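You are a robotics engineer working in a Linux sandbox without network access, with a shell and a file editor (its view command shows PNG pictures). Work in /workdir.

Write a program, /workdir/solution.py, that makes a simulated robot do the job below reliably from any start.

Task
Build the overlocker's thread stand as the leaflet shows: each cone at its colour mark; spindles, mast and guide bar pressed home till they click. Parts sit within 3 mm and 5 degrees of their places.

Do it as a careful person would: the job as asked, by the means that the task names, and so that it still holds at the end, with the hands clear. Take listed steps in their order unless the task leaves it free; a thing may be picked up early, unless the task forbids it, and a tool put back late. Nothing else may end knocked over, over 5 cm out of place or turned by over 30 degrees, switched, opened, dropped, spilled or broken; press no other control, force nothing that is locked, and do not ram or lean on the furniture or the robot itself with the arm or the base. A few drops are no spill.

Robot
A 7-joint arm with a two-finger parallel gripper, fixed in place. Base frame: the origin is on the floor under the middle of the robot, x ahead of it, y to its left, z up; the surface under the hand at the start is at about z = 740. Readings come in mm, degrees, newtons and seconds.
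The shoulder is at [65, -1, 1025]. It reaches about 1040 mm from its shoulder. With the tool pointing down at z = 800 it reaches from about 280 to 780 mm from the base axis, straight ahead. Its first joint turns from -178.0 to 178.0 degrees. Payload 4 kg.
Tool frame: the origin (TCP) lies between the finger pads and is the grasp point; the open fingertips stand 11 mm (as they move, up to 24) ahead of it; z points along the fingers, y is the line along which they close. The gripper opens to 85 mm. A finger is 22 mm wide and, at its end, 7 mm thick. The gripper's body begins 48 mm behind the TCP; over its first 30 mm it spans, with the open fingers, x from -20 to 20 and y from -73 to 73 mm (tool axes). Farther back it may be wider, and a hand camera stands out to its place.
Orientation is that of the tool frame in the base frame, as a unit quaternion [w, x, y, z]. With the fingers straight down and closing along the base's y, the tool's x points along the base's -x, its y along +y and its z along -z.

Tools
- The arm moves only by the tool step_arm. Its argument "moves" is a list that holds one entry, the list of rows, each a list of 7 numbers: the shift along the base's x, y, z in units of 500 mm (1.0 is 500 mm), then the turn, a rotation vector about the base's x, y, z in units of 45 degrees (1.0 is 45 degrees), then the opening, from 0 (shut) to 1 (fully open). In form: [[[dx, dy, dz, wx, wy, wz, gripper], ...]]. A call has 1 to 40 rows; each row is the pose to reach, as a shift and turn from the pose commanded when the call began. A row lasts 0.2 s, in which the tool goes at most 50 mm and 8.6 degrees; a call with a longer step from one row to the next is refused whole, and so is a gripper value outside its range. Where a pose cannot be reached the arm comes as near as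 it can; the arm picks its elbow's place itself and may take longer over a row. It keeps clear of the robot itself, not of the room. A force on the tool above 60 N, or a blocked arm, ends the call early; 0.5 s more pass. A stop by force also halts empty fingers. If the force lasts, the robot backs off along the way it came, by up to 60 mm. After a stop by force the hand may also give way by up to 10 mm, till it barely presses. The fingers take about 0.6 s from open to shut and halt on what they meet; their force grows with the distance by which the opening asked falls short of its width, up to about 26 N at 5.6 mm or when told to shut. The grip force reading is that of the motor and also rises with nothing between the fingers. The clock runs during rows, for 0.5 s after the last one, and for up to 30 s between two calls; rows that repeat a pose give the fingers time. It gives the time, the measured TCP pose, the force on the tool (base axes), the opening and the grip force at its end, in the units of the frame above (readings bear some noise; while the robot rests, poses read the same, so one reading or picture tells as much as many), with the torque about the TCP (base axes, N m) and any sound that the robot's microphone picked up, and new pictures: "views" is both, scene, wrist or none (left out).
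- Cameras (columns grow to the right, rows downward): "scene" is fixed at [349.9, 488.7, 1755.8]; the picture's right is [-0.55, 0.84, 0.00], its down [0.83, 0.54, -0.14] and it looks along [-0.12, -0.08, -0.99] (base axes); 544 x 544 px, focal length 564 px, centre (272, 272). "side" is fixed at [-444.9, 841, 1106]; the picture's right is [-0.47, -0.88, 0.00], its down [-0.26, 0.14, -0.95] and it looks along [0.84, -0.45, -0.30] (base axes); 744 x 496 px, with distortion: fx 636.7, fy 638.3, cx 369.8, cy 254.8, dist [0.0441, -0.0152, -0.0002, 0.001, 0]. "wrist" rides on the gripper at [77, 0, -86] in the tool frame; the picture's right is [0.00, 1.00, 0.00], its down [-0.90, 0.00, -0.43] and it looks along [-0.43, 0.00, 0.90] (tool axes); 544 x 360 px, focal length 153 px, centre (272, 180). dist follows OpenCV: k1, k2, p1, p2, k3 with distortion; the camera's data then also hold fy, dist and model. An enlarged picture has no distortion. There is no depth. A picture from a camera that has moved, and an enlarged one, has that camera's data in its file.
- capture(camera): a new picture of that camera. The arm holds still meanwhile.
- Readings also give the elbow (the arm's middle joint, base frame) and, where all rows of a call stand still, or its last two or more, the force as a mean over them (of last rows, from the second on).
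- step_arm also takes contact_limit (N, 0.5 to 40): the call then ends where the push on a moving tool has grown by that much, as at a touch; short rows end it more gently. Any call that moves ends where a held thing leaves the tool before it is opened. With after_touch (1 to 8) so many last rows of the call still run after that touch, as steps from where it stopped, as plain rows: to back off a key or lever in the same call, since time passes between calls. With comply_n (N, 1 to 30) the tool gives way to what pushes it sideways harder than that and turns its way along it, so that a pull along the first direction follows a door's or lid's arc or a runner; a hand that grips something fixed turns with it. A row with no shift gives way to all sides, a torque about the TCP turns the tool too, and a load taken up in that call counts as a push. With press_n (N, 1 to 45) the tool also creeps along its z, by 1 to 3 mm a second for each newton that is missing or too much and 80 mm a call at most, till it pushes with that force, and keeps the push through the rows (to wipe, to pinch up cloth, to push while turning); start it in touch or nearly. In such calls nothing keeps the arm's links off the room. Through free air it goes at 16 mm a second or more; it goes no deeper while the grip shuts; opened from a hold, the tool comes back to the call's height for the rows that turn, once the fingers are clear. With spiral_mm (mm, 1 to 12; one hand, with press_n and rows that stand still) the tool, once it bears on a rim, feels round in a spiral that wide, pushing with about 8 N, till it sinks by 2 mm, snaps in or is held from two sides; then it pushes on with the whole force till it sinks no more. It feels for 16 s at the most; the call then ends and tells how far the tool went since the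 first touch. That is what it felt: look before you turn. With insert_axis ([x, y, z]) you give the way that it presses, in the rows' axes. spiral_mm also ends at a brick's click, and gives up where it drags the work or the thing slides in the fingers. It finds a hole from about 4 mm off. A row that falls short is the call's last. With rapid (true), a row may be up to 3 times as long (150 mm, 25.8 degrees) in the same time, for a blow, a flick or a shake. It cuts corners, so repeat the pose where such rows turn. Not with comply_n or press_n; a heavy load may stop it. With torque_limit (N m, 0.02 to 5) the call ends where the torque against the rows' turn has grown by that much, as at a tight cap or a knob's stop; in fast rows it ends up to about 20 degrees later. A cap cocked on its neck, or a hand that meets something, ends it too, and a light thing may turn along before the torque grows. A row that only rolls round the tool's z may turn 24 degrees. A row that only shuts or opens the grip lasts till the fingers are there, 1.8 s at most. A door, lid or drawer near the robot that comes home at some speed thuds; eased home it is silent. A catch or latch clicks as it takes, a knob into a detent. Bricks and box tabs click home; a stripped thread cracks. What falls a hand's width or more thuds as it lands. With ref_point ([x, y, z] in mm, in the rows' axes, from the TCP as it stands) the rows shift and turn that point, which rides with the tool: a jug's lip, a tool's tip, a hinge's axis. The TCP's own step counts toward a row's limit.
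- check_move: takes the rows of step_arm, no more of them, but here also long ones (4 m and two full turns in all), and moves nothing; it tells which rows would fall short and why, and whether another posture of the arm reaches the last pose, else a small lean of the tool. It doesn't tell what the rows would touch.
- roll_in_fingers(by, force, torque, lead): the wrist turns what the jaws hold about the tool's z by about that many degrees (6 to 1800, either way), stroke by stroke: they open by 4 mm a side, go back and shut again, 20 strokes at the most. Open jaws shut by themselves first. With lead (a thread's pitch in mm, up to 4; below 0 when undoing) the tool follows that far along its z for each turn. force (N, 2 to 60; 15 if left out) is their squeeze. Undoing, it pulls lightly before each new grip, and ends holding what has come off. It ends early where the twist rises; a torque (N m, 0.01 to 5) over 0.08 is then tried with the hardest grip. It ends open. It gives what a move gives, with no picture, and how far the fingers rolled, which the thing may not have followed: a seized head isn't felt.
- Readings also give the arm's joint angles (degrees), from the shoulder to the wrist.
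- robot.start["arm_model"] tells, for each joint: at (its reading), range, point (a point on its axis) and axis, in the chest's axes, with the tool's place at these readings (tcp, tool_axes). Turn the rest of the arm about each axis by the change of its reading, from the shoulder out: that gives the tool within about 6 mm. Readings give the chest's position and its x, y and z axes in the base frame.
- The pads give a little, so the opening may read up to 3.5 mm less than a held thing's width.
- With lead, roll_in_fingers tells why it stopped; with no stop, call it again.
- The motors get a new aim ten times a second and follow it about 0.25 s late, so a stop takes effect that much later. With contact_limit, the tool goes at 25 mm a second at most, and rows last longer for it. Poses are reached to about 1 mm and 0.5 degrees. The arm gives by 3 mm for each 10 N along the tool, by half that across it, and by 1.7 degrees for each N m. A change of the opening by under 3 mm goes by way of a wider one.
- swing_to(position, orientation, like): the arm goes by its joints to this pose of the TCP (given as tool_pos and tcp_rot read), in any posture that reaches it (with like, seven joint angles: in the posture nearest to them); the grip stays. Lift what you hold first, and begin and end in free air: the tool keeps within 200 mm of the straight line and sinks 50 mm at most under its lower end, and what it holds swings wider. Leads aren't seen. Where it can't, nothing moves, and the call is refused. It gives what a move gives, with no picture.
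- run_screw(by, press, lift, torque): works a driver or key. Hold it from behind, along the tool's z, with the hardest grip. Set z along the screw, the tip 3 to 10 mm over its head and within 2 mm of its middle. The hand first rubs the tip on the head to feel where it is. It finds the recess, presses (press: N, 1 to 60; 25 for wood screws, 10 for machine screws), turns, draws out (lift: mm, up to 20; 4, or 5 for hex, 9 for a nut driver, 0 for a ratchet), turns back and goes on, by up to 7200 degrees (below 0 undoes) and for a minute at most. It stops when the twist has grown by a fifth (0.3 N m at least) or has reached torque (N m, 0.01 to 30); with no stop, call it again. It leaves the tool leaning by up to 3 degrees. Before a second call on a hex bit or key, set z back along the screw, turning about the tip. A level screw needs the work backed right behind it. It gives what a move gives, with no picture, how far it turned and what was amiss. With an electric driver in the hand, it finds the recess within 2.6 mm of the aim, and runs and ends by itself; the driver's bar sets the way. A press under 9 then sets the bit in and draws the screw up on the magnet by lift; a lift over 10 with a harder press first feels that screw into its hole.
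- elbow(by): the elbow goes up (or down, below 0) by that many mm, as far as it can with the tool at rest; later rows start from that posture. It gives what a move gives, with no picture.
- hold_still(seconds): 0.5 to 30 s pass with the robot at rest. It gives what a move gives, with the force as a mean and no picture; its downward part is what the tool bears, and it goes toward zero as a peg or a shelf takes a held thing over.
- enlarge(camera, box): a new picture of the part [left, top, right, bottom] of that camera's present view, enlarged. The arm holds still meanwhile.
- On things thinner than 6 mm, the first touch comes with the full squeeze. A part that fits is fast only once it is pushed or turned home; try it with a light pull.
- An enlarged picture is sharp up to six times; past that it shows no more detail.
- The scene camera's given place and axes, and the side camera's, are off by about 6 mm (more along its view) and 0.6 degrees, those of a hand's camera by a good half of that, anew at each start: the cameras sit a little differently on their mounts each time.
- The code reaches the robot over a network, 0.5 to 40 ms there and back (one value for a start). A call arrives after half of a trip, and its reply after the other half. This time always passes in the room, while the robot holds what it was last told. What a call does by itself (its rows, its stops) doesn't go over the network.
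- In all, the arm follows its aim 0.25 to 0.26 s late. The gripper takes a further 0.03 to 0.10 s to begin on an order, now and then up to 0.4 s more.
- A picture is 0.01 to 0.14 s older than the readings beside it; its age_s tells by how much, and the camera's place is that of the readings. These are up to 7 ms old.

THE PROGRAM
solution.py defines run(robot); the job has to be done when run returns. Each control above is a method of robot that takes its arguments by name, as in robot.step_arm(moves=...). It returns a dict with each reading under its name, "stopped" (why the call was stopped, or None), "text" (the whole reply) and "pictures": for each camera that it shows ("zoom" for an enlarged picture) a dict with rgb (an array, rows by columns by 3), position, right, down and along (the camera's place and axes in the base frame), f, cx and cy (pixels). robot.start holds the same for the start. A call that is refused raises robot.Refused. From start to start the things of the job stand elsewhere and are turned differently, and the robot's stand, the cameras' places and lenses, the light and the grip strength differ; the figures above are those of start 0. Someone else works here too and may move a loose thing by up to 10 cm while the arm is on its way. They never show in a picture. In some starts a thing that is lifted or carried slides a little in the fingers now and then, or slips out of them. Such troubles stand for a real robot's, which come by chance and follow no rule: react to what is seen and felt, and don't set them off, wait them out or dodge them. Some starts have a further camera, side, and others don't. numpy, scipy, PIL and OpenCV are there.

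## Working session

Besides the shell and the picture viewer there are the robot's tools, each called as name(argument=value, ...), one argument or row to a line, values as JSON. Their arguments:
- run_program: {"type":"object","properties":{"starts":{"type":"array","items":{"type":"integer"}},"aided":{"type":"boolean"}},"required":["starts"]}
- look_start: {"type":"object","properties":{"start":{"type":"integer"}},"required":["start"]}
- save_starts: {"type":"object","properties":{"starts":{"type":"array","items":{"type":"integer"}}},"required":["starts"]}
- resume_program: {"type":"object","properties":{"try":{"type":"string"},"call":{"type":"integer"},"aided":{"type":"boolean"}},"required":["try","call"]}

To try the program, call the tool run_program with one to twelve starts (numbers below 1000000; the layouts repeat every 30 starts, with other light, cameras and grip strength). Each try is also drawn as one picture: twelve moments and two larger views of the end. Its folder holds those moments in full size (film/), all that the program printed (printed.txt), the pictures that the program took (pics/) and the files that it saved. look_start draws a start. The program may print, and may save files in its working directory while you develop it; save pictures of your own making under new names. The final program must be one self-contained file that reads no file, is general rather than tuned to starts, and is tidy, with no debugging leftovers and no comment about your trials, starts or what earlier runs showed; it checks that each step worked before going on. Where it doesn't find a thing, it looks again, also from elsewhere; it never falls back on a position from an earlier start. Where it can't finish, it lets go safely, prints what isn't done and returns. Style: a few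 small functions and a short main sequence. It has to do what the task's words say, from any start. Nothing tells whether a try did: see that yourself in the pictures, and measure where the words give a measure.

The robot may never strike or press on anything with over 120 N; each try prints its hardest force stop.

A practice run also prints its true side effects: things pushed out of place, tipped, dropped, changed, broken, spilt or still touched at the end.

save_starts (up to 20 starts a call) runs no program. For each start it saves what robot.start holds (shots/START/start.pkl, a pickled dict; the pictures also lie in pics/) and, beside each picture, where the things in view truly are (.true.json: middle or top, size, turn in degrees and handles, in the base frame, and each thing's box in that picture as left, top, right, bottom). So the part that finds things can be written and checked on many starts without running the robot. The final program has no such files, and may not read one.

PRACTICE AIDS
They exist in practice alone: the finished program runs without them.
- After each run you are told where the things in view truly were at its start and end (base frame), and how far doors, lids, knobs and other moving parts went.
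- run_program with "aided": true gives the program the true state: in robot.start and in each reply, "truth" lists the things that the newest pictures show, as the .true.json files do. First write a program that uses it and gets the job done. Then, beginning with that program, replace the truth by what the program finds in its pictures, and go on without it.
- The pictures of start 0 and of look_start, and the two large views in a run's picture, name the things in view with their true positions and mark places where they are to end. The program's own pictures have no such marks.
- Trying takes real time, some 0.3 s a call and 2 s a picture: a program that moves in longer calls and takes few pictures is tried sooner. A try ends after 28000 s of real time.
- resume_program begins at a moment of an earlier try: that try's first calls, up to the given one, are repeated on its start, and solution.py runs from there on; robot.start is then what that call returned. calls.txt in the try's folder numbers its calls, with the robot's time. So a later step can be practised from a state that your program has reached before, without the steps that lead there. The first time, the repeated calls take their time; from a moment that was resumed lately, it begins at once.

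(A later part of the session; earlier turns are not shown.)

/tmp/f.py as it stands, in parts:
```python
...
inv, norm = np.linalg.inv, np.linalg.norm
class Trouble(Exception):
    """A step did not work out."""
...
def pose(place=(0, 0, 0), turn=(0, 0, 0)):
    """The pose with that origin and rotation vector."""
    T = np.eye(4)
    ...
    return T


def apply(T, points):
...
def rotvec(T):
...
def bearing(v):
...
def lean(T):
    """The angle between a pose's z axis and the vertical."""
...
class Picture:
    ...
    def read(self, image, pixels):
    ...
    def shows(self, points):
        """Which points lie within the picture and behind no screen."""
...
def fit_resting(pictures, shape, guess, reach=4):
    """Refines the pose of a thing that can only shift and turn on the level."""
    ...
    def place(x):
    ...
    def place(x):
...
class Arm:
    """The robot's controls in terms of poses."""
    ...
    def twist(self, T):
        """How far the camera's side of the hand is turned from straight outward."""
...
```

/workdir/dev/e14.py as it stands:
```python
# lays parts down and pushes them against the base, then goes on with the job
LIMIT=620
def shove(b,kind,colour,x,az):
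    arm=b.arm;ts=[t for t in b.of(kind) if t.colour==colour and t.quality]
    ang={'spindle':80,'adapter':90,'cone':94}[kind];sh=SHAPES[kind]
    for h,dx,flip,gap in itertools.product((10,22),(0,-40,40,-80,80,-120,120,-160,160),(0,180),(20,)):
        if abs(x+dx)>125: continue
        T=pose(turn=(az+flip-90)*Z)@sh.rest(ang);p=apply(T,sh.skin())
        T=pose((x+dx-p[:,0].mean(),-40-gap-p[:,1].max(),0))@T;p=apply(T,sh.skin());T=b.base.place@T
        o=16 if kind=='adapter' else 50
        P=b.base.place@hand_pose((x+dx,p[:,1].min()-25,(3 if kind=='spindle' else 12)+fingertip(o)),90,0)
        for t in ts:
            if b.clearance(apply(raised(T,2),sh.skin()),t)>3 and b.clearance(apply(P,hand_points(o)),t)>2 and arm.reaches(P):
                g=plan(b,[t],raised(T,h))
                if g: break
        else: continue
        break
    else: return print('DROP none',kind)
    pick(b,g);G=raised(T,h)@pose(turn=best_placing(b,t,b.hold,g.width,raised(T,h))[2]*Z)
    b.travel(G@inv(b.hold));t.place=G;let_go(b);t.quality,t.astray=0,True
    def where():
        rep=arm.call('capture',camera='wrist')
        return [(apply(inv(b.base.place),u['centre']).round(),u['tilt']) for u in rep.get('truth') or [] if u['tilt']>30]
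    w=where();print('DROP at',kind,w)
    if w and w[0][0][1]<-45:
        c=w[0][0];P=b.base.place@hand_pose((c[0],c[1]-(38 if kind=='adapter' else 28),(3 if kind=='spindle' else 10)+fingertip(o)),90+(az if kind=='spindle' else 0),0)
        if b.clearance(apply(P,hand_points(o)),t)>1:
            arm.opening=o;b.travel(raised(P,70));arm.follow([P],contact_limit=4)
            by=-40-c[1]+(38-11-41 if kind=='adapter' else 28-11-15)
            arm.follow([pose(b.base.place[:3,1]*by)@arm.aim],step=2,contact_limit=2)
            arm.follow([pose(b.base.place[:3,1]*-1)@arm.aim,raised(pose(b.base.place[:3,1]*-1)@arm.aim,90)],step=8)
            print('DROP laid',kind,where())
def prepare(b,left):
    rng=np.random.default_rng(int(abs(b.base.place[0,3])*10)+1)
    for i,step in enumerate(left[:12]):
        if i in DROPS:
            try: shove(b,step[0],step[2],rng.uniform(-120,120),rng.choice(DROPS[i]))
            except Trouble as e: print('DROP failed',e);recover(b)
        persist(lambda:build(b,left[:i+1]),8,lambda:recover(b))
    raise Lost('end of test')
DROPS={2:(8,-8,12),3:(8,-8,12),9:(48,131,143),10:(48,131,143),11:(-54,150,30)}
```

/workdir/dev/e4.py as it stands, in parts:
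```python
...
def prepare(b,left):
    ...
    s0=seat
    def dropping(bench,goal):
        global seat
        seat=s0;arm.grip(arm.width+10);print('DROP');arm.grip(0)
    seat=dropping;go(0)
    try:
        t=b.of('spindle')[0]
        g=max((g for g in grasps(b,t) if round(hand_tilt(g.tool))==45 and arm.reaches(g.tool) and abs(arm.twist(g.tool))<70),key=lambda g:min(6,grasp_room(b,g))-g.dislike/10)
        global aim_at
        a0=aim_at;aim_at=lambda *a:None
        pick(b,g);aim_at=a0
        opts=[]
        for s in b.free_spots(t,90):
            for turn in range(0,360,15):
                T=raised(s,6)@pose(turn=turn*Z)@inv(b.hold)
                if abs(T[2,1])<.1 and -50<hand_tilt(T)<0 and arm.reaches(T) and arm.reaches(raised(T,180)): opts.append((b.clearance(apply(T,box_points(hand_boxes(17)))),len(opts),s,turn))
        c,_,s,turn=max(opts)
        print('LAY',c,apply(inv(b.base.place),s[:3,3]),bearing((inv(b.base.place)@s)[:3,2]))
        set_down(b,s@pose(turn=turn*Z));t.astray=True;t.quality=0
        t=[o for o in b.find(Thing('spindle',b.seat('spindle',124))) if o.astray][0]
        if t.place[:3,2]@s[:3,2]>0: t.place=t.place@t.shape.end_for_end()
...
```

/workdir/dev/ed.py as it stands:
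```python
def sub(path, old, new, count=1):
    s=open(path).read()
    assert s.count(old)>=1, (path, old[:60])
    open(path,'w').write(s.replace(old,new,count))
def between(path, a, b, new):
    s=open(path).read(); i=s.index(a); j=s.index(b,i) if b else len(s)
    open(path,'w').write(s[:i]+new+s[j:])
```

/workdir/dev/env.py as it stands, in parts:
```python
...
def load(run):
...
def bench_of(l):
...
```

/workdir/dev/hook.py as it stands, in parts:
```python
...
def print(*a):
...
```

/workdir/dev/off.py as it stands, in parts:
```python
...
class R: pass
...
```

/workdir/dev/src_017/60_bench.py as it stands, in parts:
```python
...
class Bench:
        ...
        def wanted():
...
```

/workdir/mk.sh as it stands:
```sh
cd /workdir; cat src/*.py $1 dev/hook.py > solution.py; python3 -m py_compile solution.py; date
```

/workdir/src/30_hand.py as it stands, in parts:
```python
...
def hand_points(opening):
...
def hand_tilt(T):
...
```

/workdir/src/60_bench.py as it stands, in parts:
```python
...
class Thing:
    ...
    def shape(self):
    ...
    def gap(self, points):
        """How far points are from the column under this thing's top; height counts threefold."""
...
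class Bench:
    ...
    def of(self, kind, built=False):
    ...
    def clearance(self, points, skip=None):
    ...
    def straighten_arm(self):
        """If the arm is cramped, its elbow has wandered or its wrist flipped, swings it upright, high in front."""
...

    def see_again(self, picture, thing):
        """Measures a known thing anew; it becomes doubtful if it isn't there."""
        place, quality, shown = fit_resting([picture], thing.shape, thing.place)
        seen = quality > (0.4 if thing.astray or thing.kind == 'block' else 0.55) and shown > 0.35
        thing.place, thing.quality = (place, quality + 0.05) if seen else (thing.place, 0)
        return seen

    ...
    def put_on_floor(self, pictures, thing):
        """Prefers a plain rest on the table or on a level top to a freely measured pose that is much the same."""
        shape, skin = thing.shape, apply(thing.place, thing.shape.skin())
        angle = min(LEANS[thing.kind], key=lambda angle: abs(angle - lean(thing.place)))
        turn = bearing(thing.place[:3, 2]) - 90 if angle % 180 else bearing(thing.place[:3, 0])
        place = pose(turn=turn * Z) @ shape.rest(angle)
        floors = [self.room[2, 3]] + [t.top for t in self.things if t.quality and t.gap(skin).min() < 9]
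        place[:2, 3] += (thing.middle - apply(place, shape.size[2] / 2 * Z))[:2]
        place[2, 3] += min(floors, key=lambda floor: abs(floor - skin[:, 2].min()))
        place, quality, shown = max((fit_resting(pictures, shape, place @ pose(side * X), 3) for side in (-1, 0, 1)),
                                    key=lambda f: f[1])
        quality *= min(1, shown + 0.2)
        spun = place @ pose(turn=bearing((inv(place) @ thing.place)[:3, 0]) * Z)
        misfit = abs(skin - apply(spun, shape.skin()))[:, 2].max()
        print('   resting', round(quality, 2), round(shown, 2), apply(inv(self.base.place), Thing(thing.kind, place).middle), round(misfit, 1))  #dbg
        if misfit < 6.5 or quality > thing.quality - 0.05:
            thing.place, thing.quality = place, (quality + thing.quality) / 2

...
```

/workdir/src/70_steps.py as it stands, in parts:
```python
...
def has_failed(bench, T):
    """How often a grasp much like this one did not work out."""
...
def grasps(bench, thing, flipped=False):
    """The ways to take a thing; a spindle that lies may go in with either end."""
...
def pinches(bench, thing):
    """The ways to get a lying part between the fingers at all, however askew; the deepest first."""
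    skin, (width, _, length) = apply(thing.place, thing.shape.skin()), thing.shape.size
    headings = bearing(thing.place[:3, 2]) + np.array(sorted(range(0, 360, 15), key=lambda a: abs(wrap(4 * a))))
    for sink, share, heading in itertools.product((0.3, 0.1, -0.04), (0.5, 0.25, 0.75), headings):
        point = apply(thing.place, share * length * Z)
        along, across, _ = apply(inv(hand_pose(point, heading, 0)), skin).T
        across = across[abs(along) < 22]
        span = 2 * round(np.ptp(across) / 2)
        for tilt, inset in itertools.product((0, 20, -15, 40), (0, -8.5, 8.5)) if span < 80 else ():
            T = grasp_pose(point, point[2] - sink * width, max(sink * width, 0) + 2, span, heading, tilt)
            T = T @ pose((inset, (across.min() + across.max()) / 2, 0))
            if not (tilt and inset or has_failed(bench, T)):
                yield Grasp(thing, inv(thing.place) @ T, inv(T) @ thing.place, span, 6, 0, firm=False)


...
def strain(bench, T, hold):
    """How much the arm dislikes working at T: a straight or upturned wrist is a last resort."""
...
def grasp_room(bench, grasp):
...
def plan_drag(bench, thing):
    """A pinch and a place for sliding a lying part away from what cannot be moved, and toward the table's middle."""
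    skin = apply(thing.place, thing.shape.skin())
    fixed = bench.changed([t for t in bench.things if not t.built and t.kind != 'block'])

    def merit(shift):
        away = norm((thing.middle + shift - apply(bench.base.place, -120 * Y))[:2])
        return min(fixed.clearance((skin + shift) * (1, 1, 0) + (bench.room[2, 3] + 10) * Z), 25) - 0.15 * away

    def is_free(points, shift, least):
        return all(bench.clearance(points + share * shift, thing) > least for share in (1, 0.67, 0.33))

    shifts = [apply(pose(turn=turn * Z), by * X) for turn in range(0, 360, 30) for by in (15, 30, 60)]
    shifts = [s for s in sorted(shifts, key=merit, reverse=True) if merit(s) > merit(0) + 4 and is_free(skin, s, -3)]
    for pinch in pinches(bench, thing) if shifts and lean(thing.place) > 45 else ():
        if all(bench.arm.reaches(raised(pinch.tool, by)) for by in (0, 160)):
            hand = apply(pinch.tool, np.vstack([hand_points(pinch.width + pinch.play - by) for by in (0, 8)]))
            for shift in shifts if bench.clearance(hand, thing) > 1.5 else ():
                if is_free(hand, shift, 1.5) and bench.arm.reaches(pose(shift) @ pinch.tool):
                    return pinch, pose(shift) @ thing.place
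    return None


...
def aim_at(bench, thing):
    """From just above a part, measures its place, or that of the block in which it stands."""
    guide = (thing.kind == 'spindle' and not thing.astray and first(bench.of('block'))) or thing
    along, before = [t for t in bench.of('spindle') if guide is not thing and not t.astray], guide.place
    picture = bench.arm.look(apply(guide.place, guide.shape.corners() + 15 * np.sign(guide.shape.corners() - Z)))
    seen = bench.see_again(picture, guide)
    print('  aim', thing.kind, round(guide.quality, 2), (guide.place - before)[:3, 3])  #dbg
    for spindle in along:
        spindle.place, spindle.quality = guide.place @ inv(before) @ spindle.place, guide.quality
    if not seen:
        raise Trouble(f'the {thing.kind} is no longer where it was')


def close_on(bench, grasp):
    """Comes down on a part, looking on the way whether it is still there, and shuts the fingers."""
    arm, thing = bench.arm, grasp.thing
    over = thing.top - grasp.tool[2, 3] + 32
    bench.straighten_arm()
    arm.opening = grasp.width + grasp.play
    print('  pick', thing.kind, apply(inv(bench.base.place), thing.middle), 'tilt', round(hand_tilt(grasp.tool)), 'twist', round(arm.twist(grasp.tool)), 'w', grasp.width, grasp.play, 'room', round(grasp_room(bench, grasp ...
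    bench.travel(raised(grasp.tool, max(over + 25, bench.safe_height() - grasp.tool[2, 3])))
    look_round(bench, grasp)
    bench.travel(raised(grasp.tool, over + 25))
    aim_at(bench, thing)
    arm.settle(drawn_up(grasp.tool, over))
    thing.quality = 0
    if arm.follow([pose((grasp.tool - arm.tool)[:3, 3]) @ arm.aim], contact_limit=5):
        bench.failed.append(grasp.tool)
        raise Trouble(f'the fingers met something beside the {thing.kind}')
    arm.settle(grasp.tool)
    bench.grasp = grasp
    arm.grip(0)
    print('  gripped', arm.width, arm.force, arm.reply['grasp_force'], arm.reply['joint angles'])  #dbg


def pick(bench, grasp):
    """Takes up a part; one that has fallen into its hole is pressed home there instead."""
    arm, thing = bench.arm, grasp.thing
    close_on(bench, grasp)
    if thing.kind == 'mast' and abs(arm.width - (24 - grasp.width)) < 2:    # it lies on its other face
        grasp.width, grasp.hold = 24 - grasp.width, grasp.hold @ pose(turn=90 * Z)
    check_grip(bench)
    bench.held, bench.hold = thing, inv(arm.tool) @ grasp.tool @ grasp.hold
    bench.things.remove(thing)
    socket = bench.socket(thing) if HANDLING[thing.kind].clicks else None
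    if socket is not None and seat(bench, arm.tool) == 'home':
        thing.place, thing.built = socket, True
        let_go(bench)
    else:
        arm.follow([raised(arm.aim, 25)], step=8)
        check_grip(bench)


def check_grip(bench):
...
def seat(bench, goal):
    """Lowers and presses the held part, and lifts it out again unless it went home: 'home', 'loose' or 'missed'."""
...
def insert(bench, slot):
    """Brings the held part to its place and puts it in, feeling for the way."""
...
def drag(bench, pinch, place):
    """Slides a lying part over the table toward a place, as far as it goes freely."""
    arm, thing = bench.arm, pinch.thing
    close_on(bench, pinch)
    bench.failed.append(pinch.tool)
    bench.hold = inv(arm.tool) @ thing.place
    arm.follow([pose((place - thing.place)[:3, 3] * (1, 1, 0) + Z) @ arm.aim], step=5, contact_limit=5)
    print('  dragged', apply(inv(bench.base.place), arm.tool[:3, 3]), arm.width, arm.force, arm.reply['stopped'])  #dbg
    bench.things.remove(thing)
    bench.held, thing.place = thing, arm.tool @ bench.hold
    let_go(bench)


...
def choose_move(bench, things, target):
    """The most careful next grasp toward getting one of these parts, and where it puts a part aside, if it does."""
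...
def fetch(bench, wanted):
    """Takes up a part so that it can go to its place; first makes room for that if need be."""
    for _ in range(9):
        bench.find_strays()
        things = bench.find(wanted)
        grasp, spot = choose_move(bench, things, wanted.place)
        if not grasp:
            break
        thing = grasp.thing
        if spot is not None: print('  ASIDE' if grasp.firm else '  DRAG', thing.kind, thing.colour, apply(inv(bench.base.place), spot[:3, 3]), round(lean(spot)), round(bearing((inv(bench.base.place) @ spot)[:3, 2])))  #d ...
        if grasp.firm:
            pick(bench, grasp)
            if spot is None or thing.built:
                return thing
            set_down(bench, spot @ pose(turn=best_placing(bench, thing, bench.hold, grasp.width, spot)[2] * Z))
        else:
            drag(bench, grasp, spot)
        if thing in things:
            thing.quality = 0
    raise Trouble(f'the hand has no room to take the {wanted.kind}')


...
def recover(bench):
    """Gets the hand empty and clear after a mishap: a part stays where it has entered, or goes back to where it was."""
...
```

View /workdir/runs/039_start7/film.png

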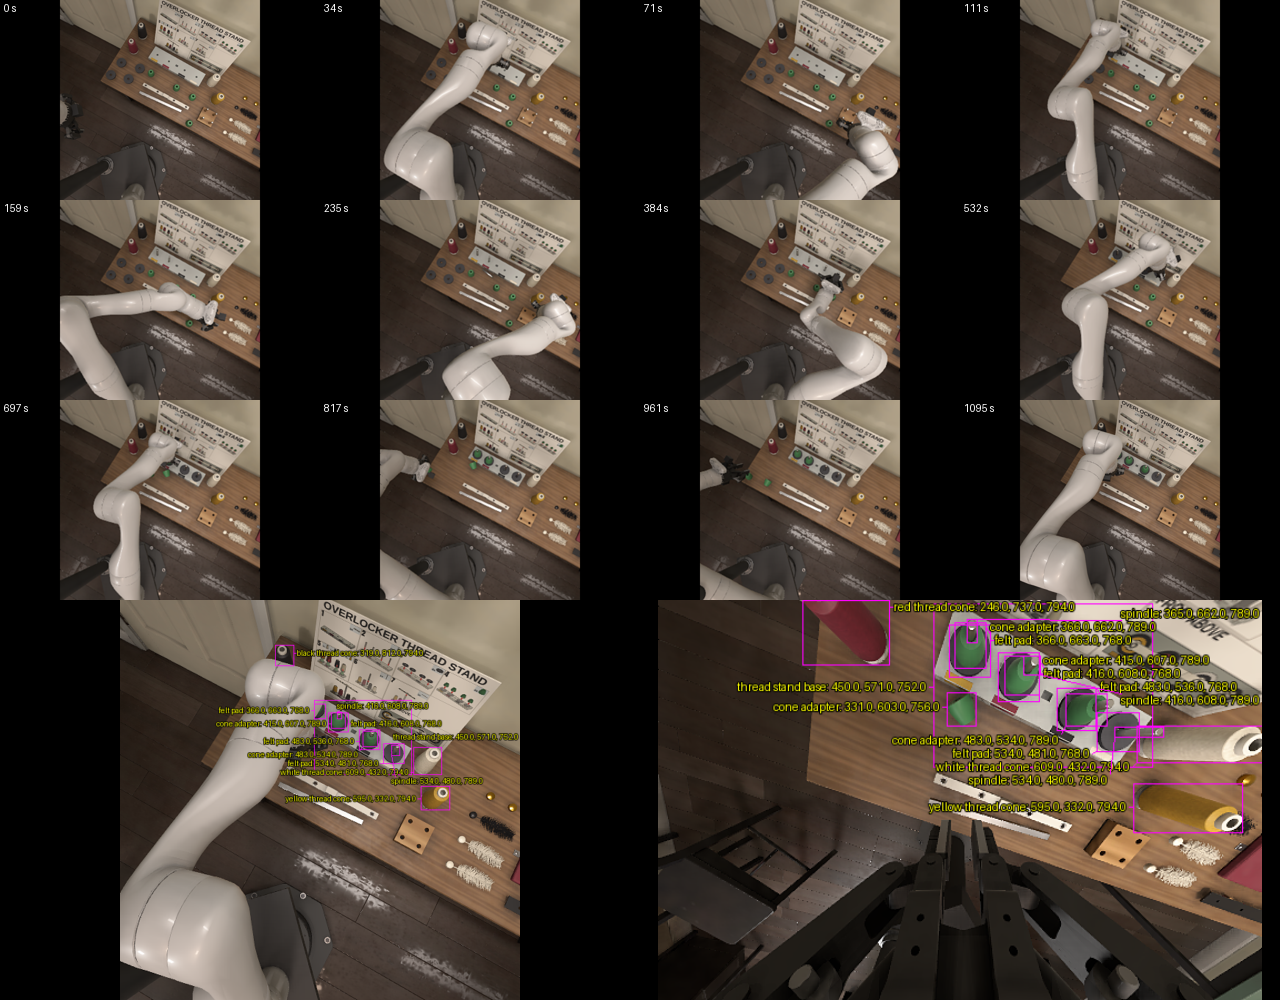

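```bash
cd /workdir; cat > /tmp/p3.py <<'EOF'
import sys; sys.path.insert(0,'dev')
from ed import *
S='src/70_steps.py'
sub(S,'''    bench.straighten_arm()
    arm.opening = grasp.width + grasp.play
''','''    bench.straighten_arm()
    bench.failed.append(grasp.tool)    # till it is known to hold the part
    arm.opening = grasp.width + grasp.play
''')
sub(S,'''        bench.failed.append(grasp.tool)
        raise Trouble(f'the fingers met''','''        raise Trouble(f'the fingers met''')
sub(S,'''    check_grip(bench)
    bench.held, bench.hold = thing''','''    check_grip(bench)
    bench.failed.pop()
    bench.held, bench.hold = thing''')
sub(S,"    bench.failed.append(pinch.tool)\n","")
E='dev/e15.py'
open(E,'w').write(open('dev/e14.py').read())
sub(E,"28-11-15)","28-11-11)")
sub(E,"left[:12]","left[:4]")
sub(E,"""            try: shove(b,step[0],step[2],rng.uniform(-120,120),rng.choice(DROPS[i]))
            except Trouble as e: print('DROP failed',e);recover(b)""","""            global aim_at
            old=aim_at;aim_at=lambda *a:None
            try: shove(b,step[0],step[2],rng.uniform(-120,120),rng.choice(DROPS[i]))
            except Trouble as e: print('DROP failed',e);recover(b)
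            aim_at=old""")
sub(E,"b.clearance(apply(P,hand_points(o)),t)>2 and","b.clearance(apply(pose(b.base.place[:3,1]*8)@P,hand_points(o)),t)>2 and")
sub(E,"(38 if kind=='adapter' else 28)","(38 if kind=='adapter' else 24)")
sub(E,"28-11-11)","24-11-11)")
sub(E,"o=16 if kind=='adapter' else 50","o=30")
between(E,"DROPS={2",None,"DROPS={1:(8,-8,6),2:(8,-8,-6),3:(8,-8,10)}\n")
sub(E,"LIMIT=620","LIMIT=480")
EOF
python3 /tmp/p3.py; sh mk.sh dev/e15.py
```

```text
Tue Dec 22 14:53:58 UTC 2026
```

run_program(
  starts=[22,7,19],
  aided=true,
)

```text
start 22: the program ran to its end; ended at 502 s after 161 calls; force stops 0; side effects: none; picture: runs/040_start22/film.png
truly, at the start (base frame, mm): thread stand base middle [387.0, 554.0, 752.0], turned -44.0 degrees; felt pad middle [36.0, 631.0, 744.0], turned 40.0 degrees; cone adapter middle [341.0, 456.0, 757.0], turned 79.0 degrees; yellow thread cone middle [521.0, 332.0, 794.0], turned 134.0 degrees; felt pad middle [103.0, 559.0, 744.0], turned -125.0 degrees; cone adapter middle [303.0, 511.0, 757.0], turned -109.0 degrees; red thread cone middle [233.0, 784.0, 794.0], turned 53.0 degrees; felt pad middle [107.0, 700.0, 744.0], turned 128.0 degrees; cone adapter middle [364.0, 287.0, 757.0], turned -128.0 degrees; black thread cone middle [218.0, 685.0, 794.0], turned 154.0 degrees; felt pad middle [152.0, 627.0, 744.0], turned 116.0 degrees; cone adapter middle [223.0, 569.0, 757.0], turned 155.0 degrees; white thread cone middle [671.0, 394.0, 794.0], turned -176.0 degrees; spindle middle [415.0, 258.0, 781.0], turned 135.0 degrees; spindle middle [449.0, 292.0, 781.0], turned 135.0 degrees; spindle middle [449.0, 224.0, 781.0], turned 135.0 degrees
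truly, at the end (base frame, mm): thread stand base middle [387.0, 554.0, 752.0], turned -44.0 degrees; felt pad middle [36.0, 631.0, 744.0], turned 40.0 degrees; cone adapter middle [341.0, 456.0, 757.0], turned 79.0 degrees; yellow thread cone middle [521.0, 332.0, 794.0], turned 134.0 degrees; felt pad middle [103.0, 559.0, 744.0], turned -125.0 degrees; cone adapter middle [303.0, 511.0, 757.0], turned -109.0 degrees; red thread cone middle [233.0, 784.0, 794.0], turned 53.0 degrees; felt pad middle [107.0, 700.0, 744.0], turned 128.0 degrees; cone adapter middle [364.0, 287.0, 757.0], turned -128.0 degrees; black thread cone middle [218.0, 685.0, 794.0], turned 154.0 degrees; felt pad middle [152.0, 627.0, 744.0], turned 116.0 degrees; cone adapter middle [223.0, 569.0, 757.0], turned 155.0 degrees; white thread cone middle [671.0, 394.0, 794.0], turned -176.0 degrees; spindle middle [437.0, 440.0, 745.0], turned 46.0 degrees; spindle middle [298.0, 641.0, 789.0], turned 145.0 degrees; spindle middle [423.0, 519.0, 789.0], turned 152.0 degrees

start 7: the program ran to its end; ended at 684 s after 231 calls; force stops 0; side effects: none; picture: runs/040_start7/film.png
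truly, at the start (base frame, mm): thread stand base middle [449.0, 571.0, 752.0], turned -47.0 degrees; felt pad middle [87.0, 629.0, 744.0], turned 78.0 degrees; cone adapter middle [303.0, 574.0, 757.0], turned 130.0 degrees; yellow thread cone middle [595.0, 332.0, 794.0], turned -126.0 degrees; felt pad middle [174.0, 579.0, 744.0], turned 111.0 degrees; cone adapter middle [413.0, 456.0, 757.0], turned 106.0 degrees; red thread cone middle [246.0, 737.0, 794.0], turned 156.0 degrees; felt pad middle [160.0, 682.0, 744.0], turned 128.0 degrees; cone adapter middle [421.0, 252.0, 757.0], turned -10.0 degrees; black thread cone middle [319.0, 812.0, 794.0], turned -135.0 degrees; felt pad middle [250.0, 620.0, 744.0], turned 141.0 degrees; cone adapter middle [481.0, 381.0, 757.0], turned -109.0 degrees; white thread cone middle [609.0, 432.0, 794.0], turned 154.0 degrees; spindle middle [486.0, 258.0, 781.0], turned 135.0 degrees; spindle middle [520.0, 292.0, 781.0], turned 135.0 degrees; spindle middle [520.0, 224.0, 781.0], turned 135.0 degrees
truly, at the end (base frame, mm): thread stand base middle [449.0, 571.0, 752.0], turned -47.0 degrees; felt pad middle [87.0, 629.0, 744.0], turned 78.0 degrees; cone adapter middle [303.0, 574.0, 757.0], turned 130.0 degrees; yellow thread cone middle [595.0, 332.0, 794.0], turned -126.0 degrees; felt pad middle [174.0, 579.0, 744.0], turned 111.0 degrees; cone adapter middle [413.0, 456.0, 757.0], turned 106.0 degrees; red thread cone middle [246.0, 737.0, 794.0], turned 156.0 degrees; felt pad middle [160.0, 682.0, 744.0], turned 128.0 degrees; cone adapter middle [421.0, 252.0, 757.0], turned -10.0 degrees; black thread cone middle [319.0, 812.0, 794.0], turned -135.0 degrees; felt pad middle [250.0, 620.0, 744.0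], turned 141.0 degrees; cone adapter middle [481.0, 381.0, 757.0], turned -109.0 degrees; white thread cone middle [609.0, 432.0, 794.0], turned 154.0 degrees; spindle middle [365.0, 662.0, 789.0], turned 146.0 degrees; spindle middle [402.0, 556.0, 745.0], turned 43.0 degrees; spindle middle [416.0, 608.0, 789.0], turned 151.0 degrees

start 19: the program ran to its end; ended at 645 s after 204 calls; force stops 0; side effects: none; picture: runs/040_start19/film.png
truly, at the start (base frame, mm): thread stand base middle [372.0, 518.0, 752.0], turned -45.0 degrees; felt pad middle [17.0, 600.0, 744.0], turned -109.0 degrees; cone adapter middle [242.0, 809.0, 757.0], turned -18.0 degrees; yellow thread cone middle [516.0, 260.0, 794.0], turned 158.0 degrees; felt pad middle [100.0, 500.0, 744.0], turned 138.0 degrees; cone adapter middle [455.0, 318.0, 757.0], turned -110.0 degrees; red thread cone middle [143.0, 736.0, 794.0], turned 33.0 degrees; felt pad middle [99.0, 657.0, 744.0], turned 149.0 degrees; cone adapter middle [347.0, 183.0, 757.0], turned 5.0 degrees; black thread cone middle [209.0, 668.0, 794.0], turned 142.0 degrees; felt pad middle [149.0, 567.0, 744.0], turned 161.0 degrees; cone adapter middle [295.0, 417.0, 757.0], turned 142.0 degrees; white thread cone middle [636.0, 400.0, 794.0], turned -84.0 degrees; spindle middle [380.0, 223.0, 781.0], turned 135.0 degrees; spindle middle [414.0, 257.0, 781.0], turned 135.0 degrees; spindle middle [414.0, 189.0, 781.0], turned 135.0 degrees
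truly, at the end (base frame, mm): thread stand base middle [372.0, 518.0, 752.0], turned -45.0 degrees; felt pad middle [17.0, 600.0, 744.0], turned -109.0 degrees; cone adapter middle [242.0, 809.0, 757.0], turned -18.0 degrees; yellow thread cone middle [516.0, 260.0, 794.0], turned 158.0 degrees; felt pad middle [100.0, 500.0, 744.0], turned 138.0 degrees; cone adapter middle [455.0, 318.0, 757.0], turned -110.0 degrees; red thread cone middle [143.0, 736.0, 794.0], turned 33.0 degrees; felt pad middle [99.0, 657.0, 744.0], turned 149.0 degrees; cone adapter middle [347.0, 183.0, 757.0], turned 5.0 degrees; black thread cone middle [209.0, 668.0, 794.0], turned 142.0 degrees; felt pad middle [149.0, 567.0, 744.0], turned 161.0 degrees; cone adapter middle [295.0, 417.0, 757.0], turned 142.0 degrees; white thread cone middle [636.0, 400.0, 794.0], turned -84.0 degrees; spindle middle [288.0, 537.0, 745.0], turned -137.0 degrees; spindle middle [337.0, 553.0, 789.0], turned 173.0 degrees; spindle middle [407.0, 482.0, 789.0], turned -140.0 degrees
```

```bash
cd /workdir; for r in 040_start22 040_start7 040_start19; do echo == $r; grep -E 'DROP|DRAG|dragged|ASIDE|TROUBLE|SLID|built|Stopped|Error|examine|w 7' runs/$r/out.txt | sed 's/array//g; s/  */ /g' | cut -c1-130 | uniq -f1 | head -30; done
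```

```text
== 040_start22
[54|16] DROP none spindle
[100|22] DROP at spindle [(([117., -66., 5.]), 90)]
[105|22] DROP laid spindle [(([116., -46., 5.]), 90)]
[113|26] examine [114.89 -46.11 6.9 ] 88.8 -1 0.73 True
[144|31] DROP none spindle
[144|31] TROUBLE the hand has no room to take the spindle
[160|31] Stopped: the hand has no room to take the spindle. Not done: spindle, pad, pad, pad, pad, adapter, adapter, adapter, adap
== 040_start7
[22|8] TROUBLE the arm was stopped on its way
[79|20] DROP at spindle [(([-22., -65., 5.]), 90)]
[84|20] DROP laid spindle [(([-20., -45., 5.]), 90)]
[96|24] examine [-21.42 -43.17 5.65] 91.8 2 0.56 True
[181|45] DROP at spindle [(([-20., -45., 5.]), 90)]
[191|49] examine [ -1.96 -78.66 5.69] 88.7 169 0.65 True
[215|54] DROP none spindle
[215|54] TROUBLE the hand has no room to take the spindle
[231|54] Stopped: the hand has no room to take the spindle. Not done: spindle, pad, pad, pad, pad, adapter, adapter, adapter, adap
== 040_start19
[75|17] DROP at spindle [(([-76., -72., 5.]), 90)]
[80|17] DROP laid spindle [(([-72., -45., 5.]), 90)]
[88|21] examine [-72.86 -43.55 7.41] 93.0 -178 0.57 True
[118|32] hold [-4.19 -1.37 4.79] [-0.29 0.94 -0.08] 0.7 0.85 9.8 SLID
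[152|34] DROP at spindle [(([-73., -45., 5.]), 90), (([-19., -63., 5.]), 90)]
[160|38] examine [-18.49 -64.43 5.24] 89.5 -171 0.7 True
[188|43] DROP none spindle
[188|43] TROUBLE the hand has no room to take the spindle
[204|43] Stopped: the hand has no room to take the spindle. Not done: spindle, pad, pad, pad, pad, adapter, adapter, adapter, adap
```

```bash
cd /workdir/dev; cat > t35.py <<'EOF'
from off import *
for run in ('040_start22','040_start7','040_start19'):
  D=load(run);L=D['log'];b=bench_of(L[-1]);r=R();r.start=D['start'];b.arm=Arm(r)
  t=b.of('spindle')[0];t.astray=True;print(apply(inv(b.base.place),t.middle),lean(t.place),bearing((inv(b.base.place)@t.place)[:3,2]),[(o.kind,tuple(apply(inv(b.base.place),o.middle).round()[:2].astype(int).tolist())) for o in b.things if norm(o.middle-t.middle)<150])
  for g in grasps(b,t):
    if g.width>50 and grasp_room(b,g)>0 and strain(b,g.tool,g.hold)<99: print('  ',round(hand_tilt(g.tool)),round(b.arm.twist(g.tool)),g.play,round(grasp_room(b,g),1))
  t0=time.time();print('  pinch',sorted([(round(float(grasp_room(b,g)),1),round(hand_tilt(g.tool)),round(b.arm.twist(g.tool)),g.width) for g in pinches(b,t) if g.width>70])[-3:],time.time()-t0)
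EOF
python3 t35.py; grep -A1 examine ../runs/040_start22/out.txt | head -4
```

```text
[114.27 -44.36   4.92] 89.99999999999999 2.4227958719135345 [('base', (0, 0)), ('spindle', (114, -44)), ('adapter', (35, -103)), ('cone', (251, -66))]
   -2 -1 11.0 0.9
   -2 -1 7 1.0
  pinch [(0.2, 0, 179, 74), (0.2, 0, 179, 74), (0.2, 0, 179, 74)] 0.804969072341919
[-21.46 -43.51   4.92] 89.99999999999999 1.3137673541545507 [('base', (0, 0)), ('spindle', (-124, 0)), ('spindle', (-50, 0)), ('spindle', (-21, -44)), ('adapter', (-101, -106)), ('adapter', (60, -106)), ('bar', (34, -175))]
   2 165 11.0 0.7
   2 165 7 0.8
   -2 -15 11.0 0.7
   -2 -15 7 0.8
  pinch [(-0.1, 0, 165, 74), (-0.1, 0, 165, 74), (-0.1, 0, 165, 74)] 0.9341166019439697
[-73.08 -44.75   4.92] 89.99999999999999 -178.21321682843228 [('base', (0, 0)), ('spindle', (-124, 0)), ('spindle', (-50, 0)), ('spindle', (-73, -45)), ('adapter', (18, -126)), ('pad', (-191, -125))]
   -2 -21 11.0 1.5
   -2 -21 7 1.6
  pinch [(0.8, 0, 159, 74), (0.8, 0, 159, 74), (0.8, 0, 159, 74)] 0.8434362411499023
[113|26]   examine [114.89 -46.11   6.9 ] 88.8 -1 0.73 True
[113|26]    resting 0.54 0.72 [114.41 -44.51   4.92] 2.7
```

```bash
cd /workdir; cat src/40_vision.py
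```

```text
# ---------------------------------------------------------------- pictures

def camera_pose(data):
    T = np.eye(4)
    T[:3, :3] = Rotation.from_matrix(np.array([data['right'], data['down'], data['along']]).T).as_matrix()
    T[:3, 3] = data['position']
    return T


class Picture:
    """A picture with its camera's pose; screens are boxes (pose, low corner, high corner) that hide things."""

    def __init__(self, data, correction=np.eye(4), screens=()):
        self.given = camera_pose(data)
        self.camera = self.given @ correction
        self.f, self.centre = data['f'], np.array([data['cx'], data['cy']])
        self.screens = list(screens)
        self.rgb = cv2.GaussianBlur(np.asarray(data['rgb'], np.float32), (0, 0), 0.8)
        self.slopes = np.gradient(self.rgb, axis=(1, 0))
        self.heeded = np.ones(self.rgb.shape[:2], np.float32)

    def project(self, points, camera=None):
        local = apply(inv(self.camera if camera is None else camera), points)
        return local[..., :2] / np.maximum(local[..., 2:], 1) * self.f + self.centre

    def read(self, image, pixels):
        pixels = np.atleast_2d(pixels - 0.5).astype(np.float32)
        return cv2.remap(image, pixels[..., 0], pixels[..., 1], cv2.INTER_LINEAR, borderMode=cv2.BORDER_REPLICATE)

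    def shows(self, points):
        """Which points lie within the picture and behind no screen."""
        pixels = self.project(points)
        shown = ((pixels > 3) & (pixels < np.array(self.rgb.shape[1::-1]) - 3)).all(-1)
        for place, low, high in self.screens:
            eye = apply(inv(place), self.camera[:3, 3])
            rays = apply(inv(place), points) - eye + 1e-6
            a, b = (low - eye) / rays, (high - eye) / rays
            shown &= np.minimum(a, b).max(-1).clip(0) > np.maximum(a, b).min(-1).clip(None, 1)
        return shown

    def covers(self, grid):
        """The same, roughly, for a fine grid of points."""
        return self.shows(grid[::4, ::4]).repeat(4, 0).repeat(4, 1)[:grid.shape[0], :grid.shape[1]]

    def overlook(self, shape, place):
        """From now on, the edges of this known shape aren't taken for those of anything else."""
        points, tangents = shape.outline(apply(inv(place), self.camera[:3, 3]))
        strokes = self.project(apply(place, np.stack([points - 4 * tangents, points + 4 * tangents], 1)))
        self.heed(cv2.polylines(np.ones_like(self.heeded), list(strokes.astype(np.int32)), False, 0, 4))

    def overlook_unchanged(self, earlier, levels):
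        """Likewise the edges that any earlier picture has at the same place on one of these levels."""
        def detail(image):
            fine, coarse = (cv2.GaussianBlur(image, (0, 0), blur) for blur in (1.5, 10))
            return cv2.GaussianBlur(norm(fine - coarse, axis=2), (0, 0), 4)

        pixels = np.dstack(np.indices(self.heeded.shape)[::-1]) + 0.5
        rays = np.dstack([(pixels - self.centre) / self.f, np.ones_like(self.heeded)]) @ self.camera[:3, :3].T
        now, changed = np.log(self.rgb + 15), True
        for old, level in itertools.product(earlier, levels):
            points = self.camera[:3, 3] + rays * (level - self.camera[2, 3]) / rays[..., 2:]
            before = np.log(old.read(old.rgb, old.project(points)) + 15)
            changed &= (detail(now - before) > 0.02 + 0.6 * detail(now)) | ~old.covers(points)
        self.heed(ndimage.maximum_filter(ndimage.minimum_filter(changed, 5), 13))

    def heed(self, mask):
        self.heeded *= mask
        self.slopes = [slope * self.heeded[..., None] for slope in self.slopes]

    def colour(self, points, rank=50):
        """The colour at those of the points that it shows, as a percentile."""
        points = points[self.shows(points)]
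        if not len(points):
            return np.full(3, np.nan)
        return np.percentile(self.read(self.rgb, self.project(points)[None])[0], rank, axis=0)

    def pixel_size(self, point):
        return apply(inv(self.camera), point)[2] / self.f

    def edges_near(self, pixels, normals, reach):
        """For each pixel, how far along its normal the best edge lies, and whether there is one."""
        steps = np.arange(-int(2 * reach) - 1, int(2 * reach) + 2) / 2
        grid = pixels[:, None] + steps[:, None] * normals[:, None]
        gx, gy = (self.read(slope, grid) for slope in self.slopes)
        nx, ny = normals.T[:, :, None, None]
        across, along = norm(gx * nx + gy * ny, axis=2), norm(gx * ny - gy * nx, axis=2)
        before, here, after = across[:, :-2], across[:, 1:-1], across[:, 2:]
        floor = 1.2 + 0.012 * norm(self.read(self.rgb, grid), axis=2)
        good = (here >= before) & (here >= after) & (across > np.maximum(floor, 1.8 * along))[:, 1:-1]
        best = np.argmax(good * np.sqrt(here) / (1 + (steps[1:-1] / reach) ** 2), axis=1)
        before, here, after, good = (v[np.arange(len(best)), best] for v in (before, here, after, good))
        return steps[best + 1] + 0.25 * (after - before) / np.maximum(2 * here - before - after, 1e-6) * good, good


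def fit(pictures, shape, model, spread, reach):
    """Moves a shape till its outline lies on the pictures' edges.

    model(x, picture) gives the camera's and the shape's pose; x starts at 0, and spread is how far each
    entry may be off. Returns x, the share of the shown outline that met an edge, and the share shown.
    """
    x, spread = np.zeros(len(spread)), np.array(spread, float)
    for width in (reach, reach, reach / 2, reach / 2, reach / 4, 0, 0, 0):
        rows, gaps, tolerances, shown, total = [], [], [], 0, 0
        for picture in pictures:
            def pixels(values, points):
                camera, place = model(values, picture)
                return picture.project(apply(place, points), camera)

            camera, place = model(x, picture)
            points, tangents = shape.outline(apply(inv(place), camera[:3, 3]))
            seen = picture.shows(apply(picture.camera @ inv(camera) @ place, points))
            shown, total, points, tangents = shown + seen.sum(), total + len(seen), points[seen], tangents[seen]
            if not seen.any():
                continue
            at, size = pixels(x, points), picture.pixel_size(apply(place, points.mean(0)))
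            normals = unit(pixels(x, points + 0.1 * tangents) - at)[:, ::-1] * (1, -1)
            gap, good = picture.edges_near(at, normals, max(width / size, 0.6 / size, 2))
            slopes = [((pixels(x + 0.01 * step, points) - at) * normals).sum(1) * 100 for step in np.eye(len(x))]
            rows.append(np.array(slopes).T[good])
            gaps.append(gap[good])
            tolerances.append(np.full(good.sum(), max(0.4 * width / size, 0.25 / size, 0.6)))
        if sum(map(len, gaps)) < 8:
            return x, 0.0, shown / total
        rows, gaps, tolerances, change = np.vstack(rows), np.hstack(gaps), np.hstack(tolerances), 0 * x
        for _ in range(5):
            weights = 0.3 / (1 + ((gaps - rows @ change) / tolerances) ** 2) ** 2
            change = np.linalg.solve(rows.T * weights @ rows + np.diag(spread ** -2),
                                     rows.T * weights @ gaps - x / spread ** 2)
        x = x + change
    return x, np.sum(abs(gaps - rows @ change) < 2 * tolerances) / shown, shown / total


def fit_resting(pictures, shape, guess, reach=4):
    """Refines the pose of a thing that can only shift and turn on the level."""
    middle = apply(guess, shape.size[2] / 2 * Z)

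    def place(x):
        return pose(middle + (x[0], x[1], 0), x[2] * Z) @ pose(-middle) @ guess

    turn = 1e-3 if shape.round and lean(guess) % 179 < 1 else 5
    x, quality, shown = fit(pictures, shape, lambda x, p: (p.camera, place(x)), (10, 10, turn), reach)
    return place(x), quality, shown


def fit_free(pictures, shape, guess, spread=8, reach=5):
    """Refines the pose of a thing that may also be raised or lean; the quality is less if much of it is hidden."""
    middle = pose(shape.size[2] / 2 * Z)

    def place(x):
        return guess @ middle @ pose(x[:3], x[3:]) @ inv(middle)

    spreads = [spread] * 5 + [1e-3 if shape.round else spread]
    x, quality, shown = fit(pictures, shape, lambda x, p: (p.camera, place(x)), spreads, reach)
    return place(x), quality * min(1, shown + 0.2)


def polish(pictures, shape, place):
    """The best of many free fits started round a pose, since glints and shadows can trap a single one."""
    middle, best = pose(shape.size[2] / 2 * Z), (place, 0)
    for x in np.random.default_rng(0).uniform(-1, 1, (80, 6)) * (3, 3, 9, 6, 4, 0):
        attempt = fit_free(pictures, shape, best[0] @ middle @ pose(x[:3], x[3:]) @ inv(middle), reach=3)
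        best = max(best, attempt, key=lambda found: found[1])
    return best


def level_outline(shape, place, eye, level, depth):
    """The outline's points within that depth of a level, and their directions, as an eye sees them on the level."""
    points, tangents = shape.outline(apply(inv(place), eye))
    rays, tangents = apply(place, points) - eye, tangents @ place[:3, :3].T
    tangents = (tangents - rays * tangents[:, 2:] / rays[:, 2:]) @ (1, 1j, 0)
    keep = (abs(eye[2] + rays[:, 2] - level) < depth) & (abs(tangents) > 0.5)
    return (eye + rays * (level - eye[2]) / rays[:, 2:])[keep, :2], tangents[keep] / abs(tangents[keep])


def propose(picture, shape, rest, level, window, half, angles, count):
    """The likeliest poses of a shape in a window, by correlating edge directions on one level.

    window is a level pose on the table, half its half size, rest the shape's pose relative to the table.
    Over a wide window the view changes too much for any edges but those near the level.
    """
    eye, depth = (3000 * Z, 12) if max(half) > 60 else (apply(inv(window), picture.camera[:3, 3]), np.inf)
    cell = max(1.3, picture.pixel_size(window[:3, 3]))
    xs, ys = (np.arange(-h, h, cell) for h in np.add(half, max(shape.size) / 2))
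    grid = apply(window, np.stack([*np.meshgrid(xs, ys), np.full((len(ys), len(xs)), level)], -1))
    flat = cv2.GaussianBlur(np.log(picture.read(picture.rgb, picture.project(grid)) + 15), (0, 0), 0.8)
    gy, gx = np.gradient(flat, axis=(0, 1))
    field = ((gx + 1j * gy) ** 2).sum(2) / ((gx ** 2 + gy ** 2).sum(2) + 0.002) * picture.covers(grid)
    field *= picture.read(picture.heeded, picture.project(grid))
    size = [fft.next_fast_len(n) for n in field.shape]
    spectrum, scores = fft.fft2(field.astype(np.complex64), size), np.full(field.shape, -1.0)
    turns, middle = np.zeros(field.shape), pose(-apply(rest, shape.size[2] / 2 * Z) * (1, 1, 0)) @ rest
    for angle in angles:
        points, directions = level_outline(shape, pose(turn=angle * Z) @ middle, eye, level, depth)
        kernel, (columns, rows) = np.zeros(size, np.complex64), np.round(points / cell).astype(int).T
        np.add.at(kernel, (rows % size[0], columns % size[1]), -directions ** 2 / len(points))
        score = fft.ifft2(spectrum * np.conj(fft.fft2(kernel))).real[:len(ys), :len(xs)]
        turns[score > scores] = angle
        scores = np.maximum(scores, score)
    scores *= np.outer(abs(ys) <= half[1], abs(xs) <= half[0])
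    rows, columns = np.nonzero((scores == ndimage.maximum_filter(scores, int(14 / cell))) & (scores > 0.25))
    return [window @ pose((xs[columns[k]], ys[rows[k]], 0), turns[rows[k], columns[k]] * Z) @ middle
            for k in np.argsort(-scores[rows, columns])[:count]]
```

```bash
cd /workdir; cat > /tmp/p4.py <<'EOF'
import sys; sys.path.insert(0,'dev')
from ed import *
S='src/70_steps.py';B='src/60_bench.py'
sub(B,'''    def see_again(self, picture, thing):
        """Measures a known thing anew; it becomes doubtful if it isn't there."""
        place, quality, shown = fit_resting([picture], thing.shape, thing.place)
        seen = quality > (0.4 if thing.astray or thing.kind == 'block' else 0.55) and shown > 0.35
        thing.place, thing.quality = (place, quality + 0.05) if seen else (thing.place, 0)
''','''    def out_of_base(self, shape, place):
        """The nearest pose on the table that does not reach into the base, whose side hides and mirrors a part."""
        skin = apply(place, shape.skin())
        if self.base.gap(skin).min() > 0 or skin[:, 2].min() > self.room[2, 3] + 1:
            return place
        middle = pose(skin.mean(0), rotvec(self.base.place))
        moves = [middle @ pose(by * axis, turn * Z) @ inv(middle)
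                 for by, axis, turn in itertools.product(np.arange(-3, 3.1, 0.25), (X, Y), np.arange(-3, 3.1, 0.5))]
        return min(moves, key=lambda M: 9 * max(0, -self.base.gap(apply(M, skin)).min())
                   + norm(apply(M, skin) - skin) / np.sqrt(len(skin))) @ place

    def see_again(self, picture, thing):
        """Measures a known thing anew; it becomes doubtful if it isn't there."""
        place, quality, shown = fit_resting([picture], thing.shape, thing.place)
        seen = quality > (0.4 if thing.astray or thing.kind == 'block' else 0.55) and shown > 0.35
        thing.place, thing.quality = (self.out_of_base(thing.shape, place), quality + 0.05) if seen else (thing.place, 0)
''')
sub(B,"""        thing.place, thing.quality = (self.out_of_base(thing.shape, place), quality + 0.05) if seen else (thing.place, 0)
""","""        thing.place = self.out_of_base(thing.shape, place) if seen else thing.place
        thing.quality = quality + 0.05 if seen else 0
""")
sub(B,"thing.place, thing.quality = place, (quality + thing.quality) / 2","thing.place, thing.quality = self.out_of_base(shape, place), (quality + thing.quality) / 2")
sub(S,"""    seen = bench.see_again(picture, guide)
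""","""    if thing.astray:
        skin = apply(thing.place, thing.shape.skin())
        share = picture.shows(skin).mean()
        picture.screens.append(bench.base.screen)
        if picture.shows(skin).mean() < 0.6 * share:    # the base hides it; it was measured from the side
            return
    seen = bench.see_again(picture, guide)
""")
sub(S,"(0, -8.5, 8.5))","(0, -8.5, 8.5, -11, 11))")
EOF
python3 /tmp/p4.py; sh final.sh /tmp/f.py; cd dev; cat > t35.py <<'EOF'
from off import *
for run in ('040_start22','040_start7','040_start19'):
  D=load(run);L=D['log'];b=bench_of(L[-1]);r=R();r.start=D['start'];b.arm=Arm(r)
  t=b.of('spindle')[0];t.astray=True;t0=time.time();t.place=b.out_of_base(t.shape,t.place);print(apply(inv(b.base.place),t.middle),bearing((inv(b.base.place)@t.place)[:3,2]),time.time()-t0)
  g,spot=choose_move(b,[t],b.seat('spindle',124));print('  ',g and (g.thing.kind,g.firm,g.width,round(hand_tilt(g.tool)),round(grasp_room(b,g),1)),spot is not None and apply(inv(b.base.place),spot[:3,3]),time.time()-t0)
EOF
python3 t35.py
```

```text
1759 /tmp/f.py
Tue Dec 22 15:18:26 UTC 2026
[114.28 -45.26   4.92] 0.9227958719135397 0.03894376754760742
   ('spindle', False, 74, 0, np.float64(2.0)) [ 69.12 -74.73   4.92] 10.700767993927002
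[-21.46 -44.86   4.92] 0.31376735415455564 0.03638577461242676
   ('spindle', False, 74, 0, np.float64(2.1)) [-49.58 -73.72   4.92] 12.891650438308716
[-73.09 -45.39   4.92] -179.2132168284323 0.03516340255737305
   ('spindle', True, np.float64(74.0), -2, np.float64(3.0)) [-116.94 -102.11    4.92] 1.65983247756958
```

```bash
cd /workdir; cat > /tmp/p5.py <<'EOF'
import sys; sys.path.insert(0,'dev')
from ed import *
S='src/70_steps.py';B='src/60_bench.py'
sub(S,"if not (tilt and inset or has_failed(bench, T)):","if not (tilt and inset) and has_failed(bench, T) < 2:")
sub(S,"for shift in shifts if bench.clearance(hand, thing) > 1.5 else ():","for shift in shifts if bench.clearance(hand, thing) > 1.5 * (1 + has_failed(bench, pinch.tool)) else ():")
sub(S,"""    raise Trouble(f'the hand has no room to take the {wanted.kind}')""","""    for thing in things:
        thing.quality = 0
    raise Trouble(f'the hand has no room to take the {wanted.kind}')""")
E='dev/e15.py'
between(E,"DROPS={1",None,"DROPS={2:(8,-8,-6)}\n")
sub(E,"LIMIT=480","LIMIT=300")
sub(E,"        if i in DROPS:","        if i==1: rng.uniform(-120,120),rng.choice((1,2,3))\n        if i in DROPS:")
EOF
python3 /tmp/p5.py; sh mk.sh dev/e15.py
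```

```text
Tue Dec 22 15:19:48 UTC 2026
```

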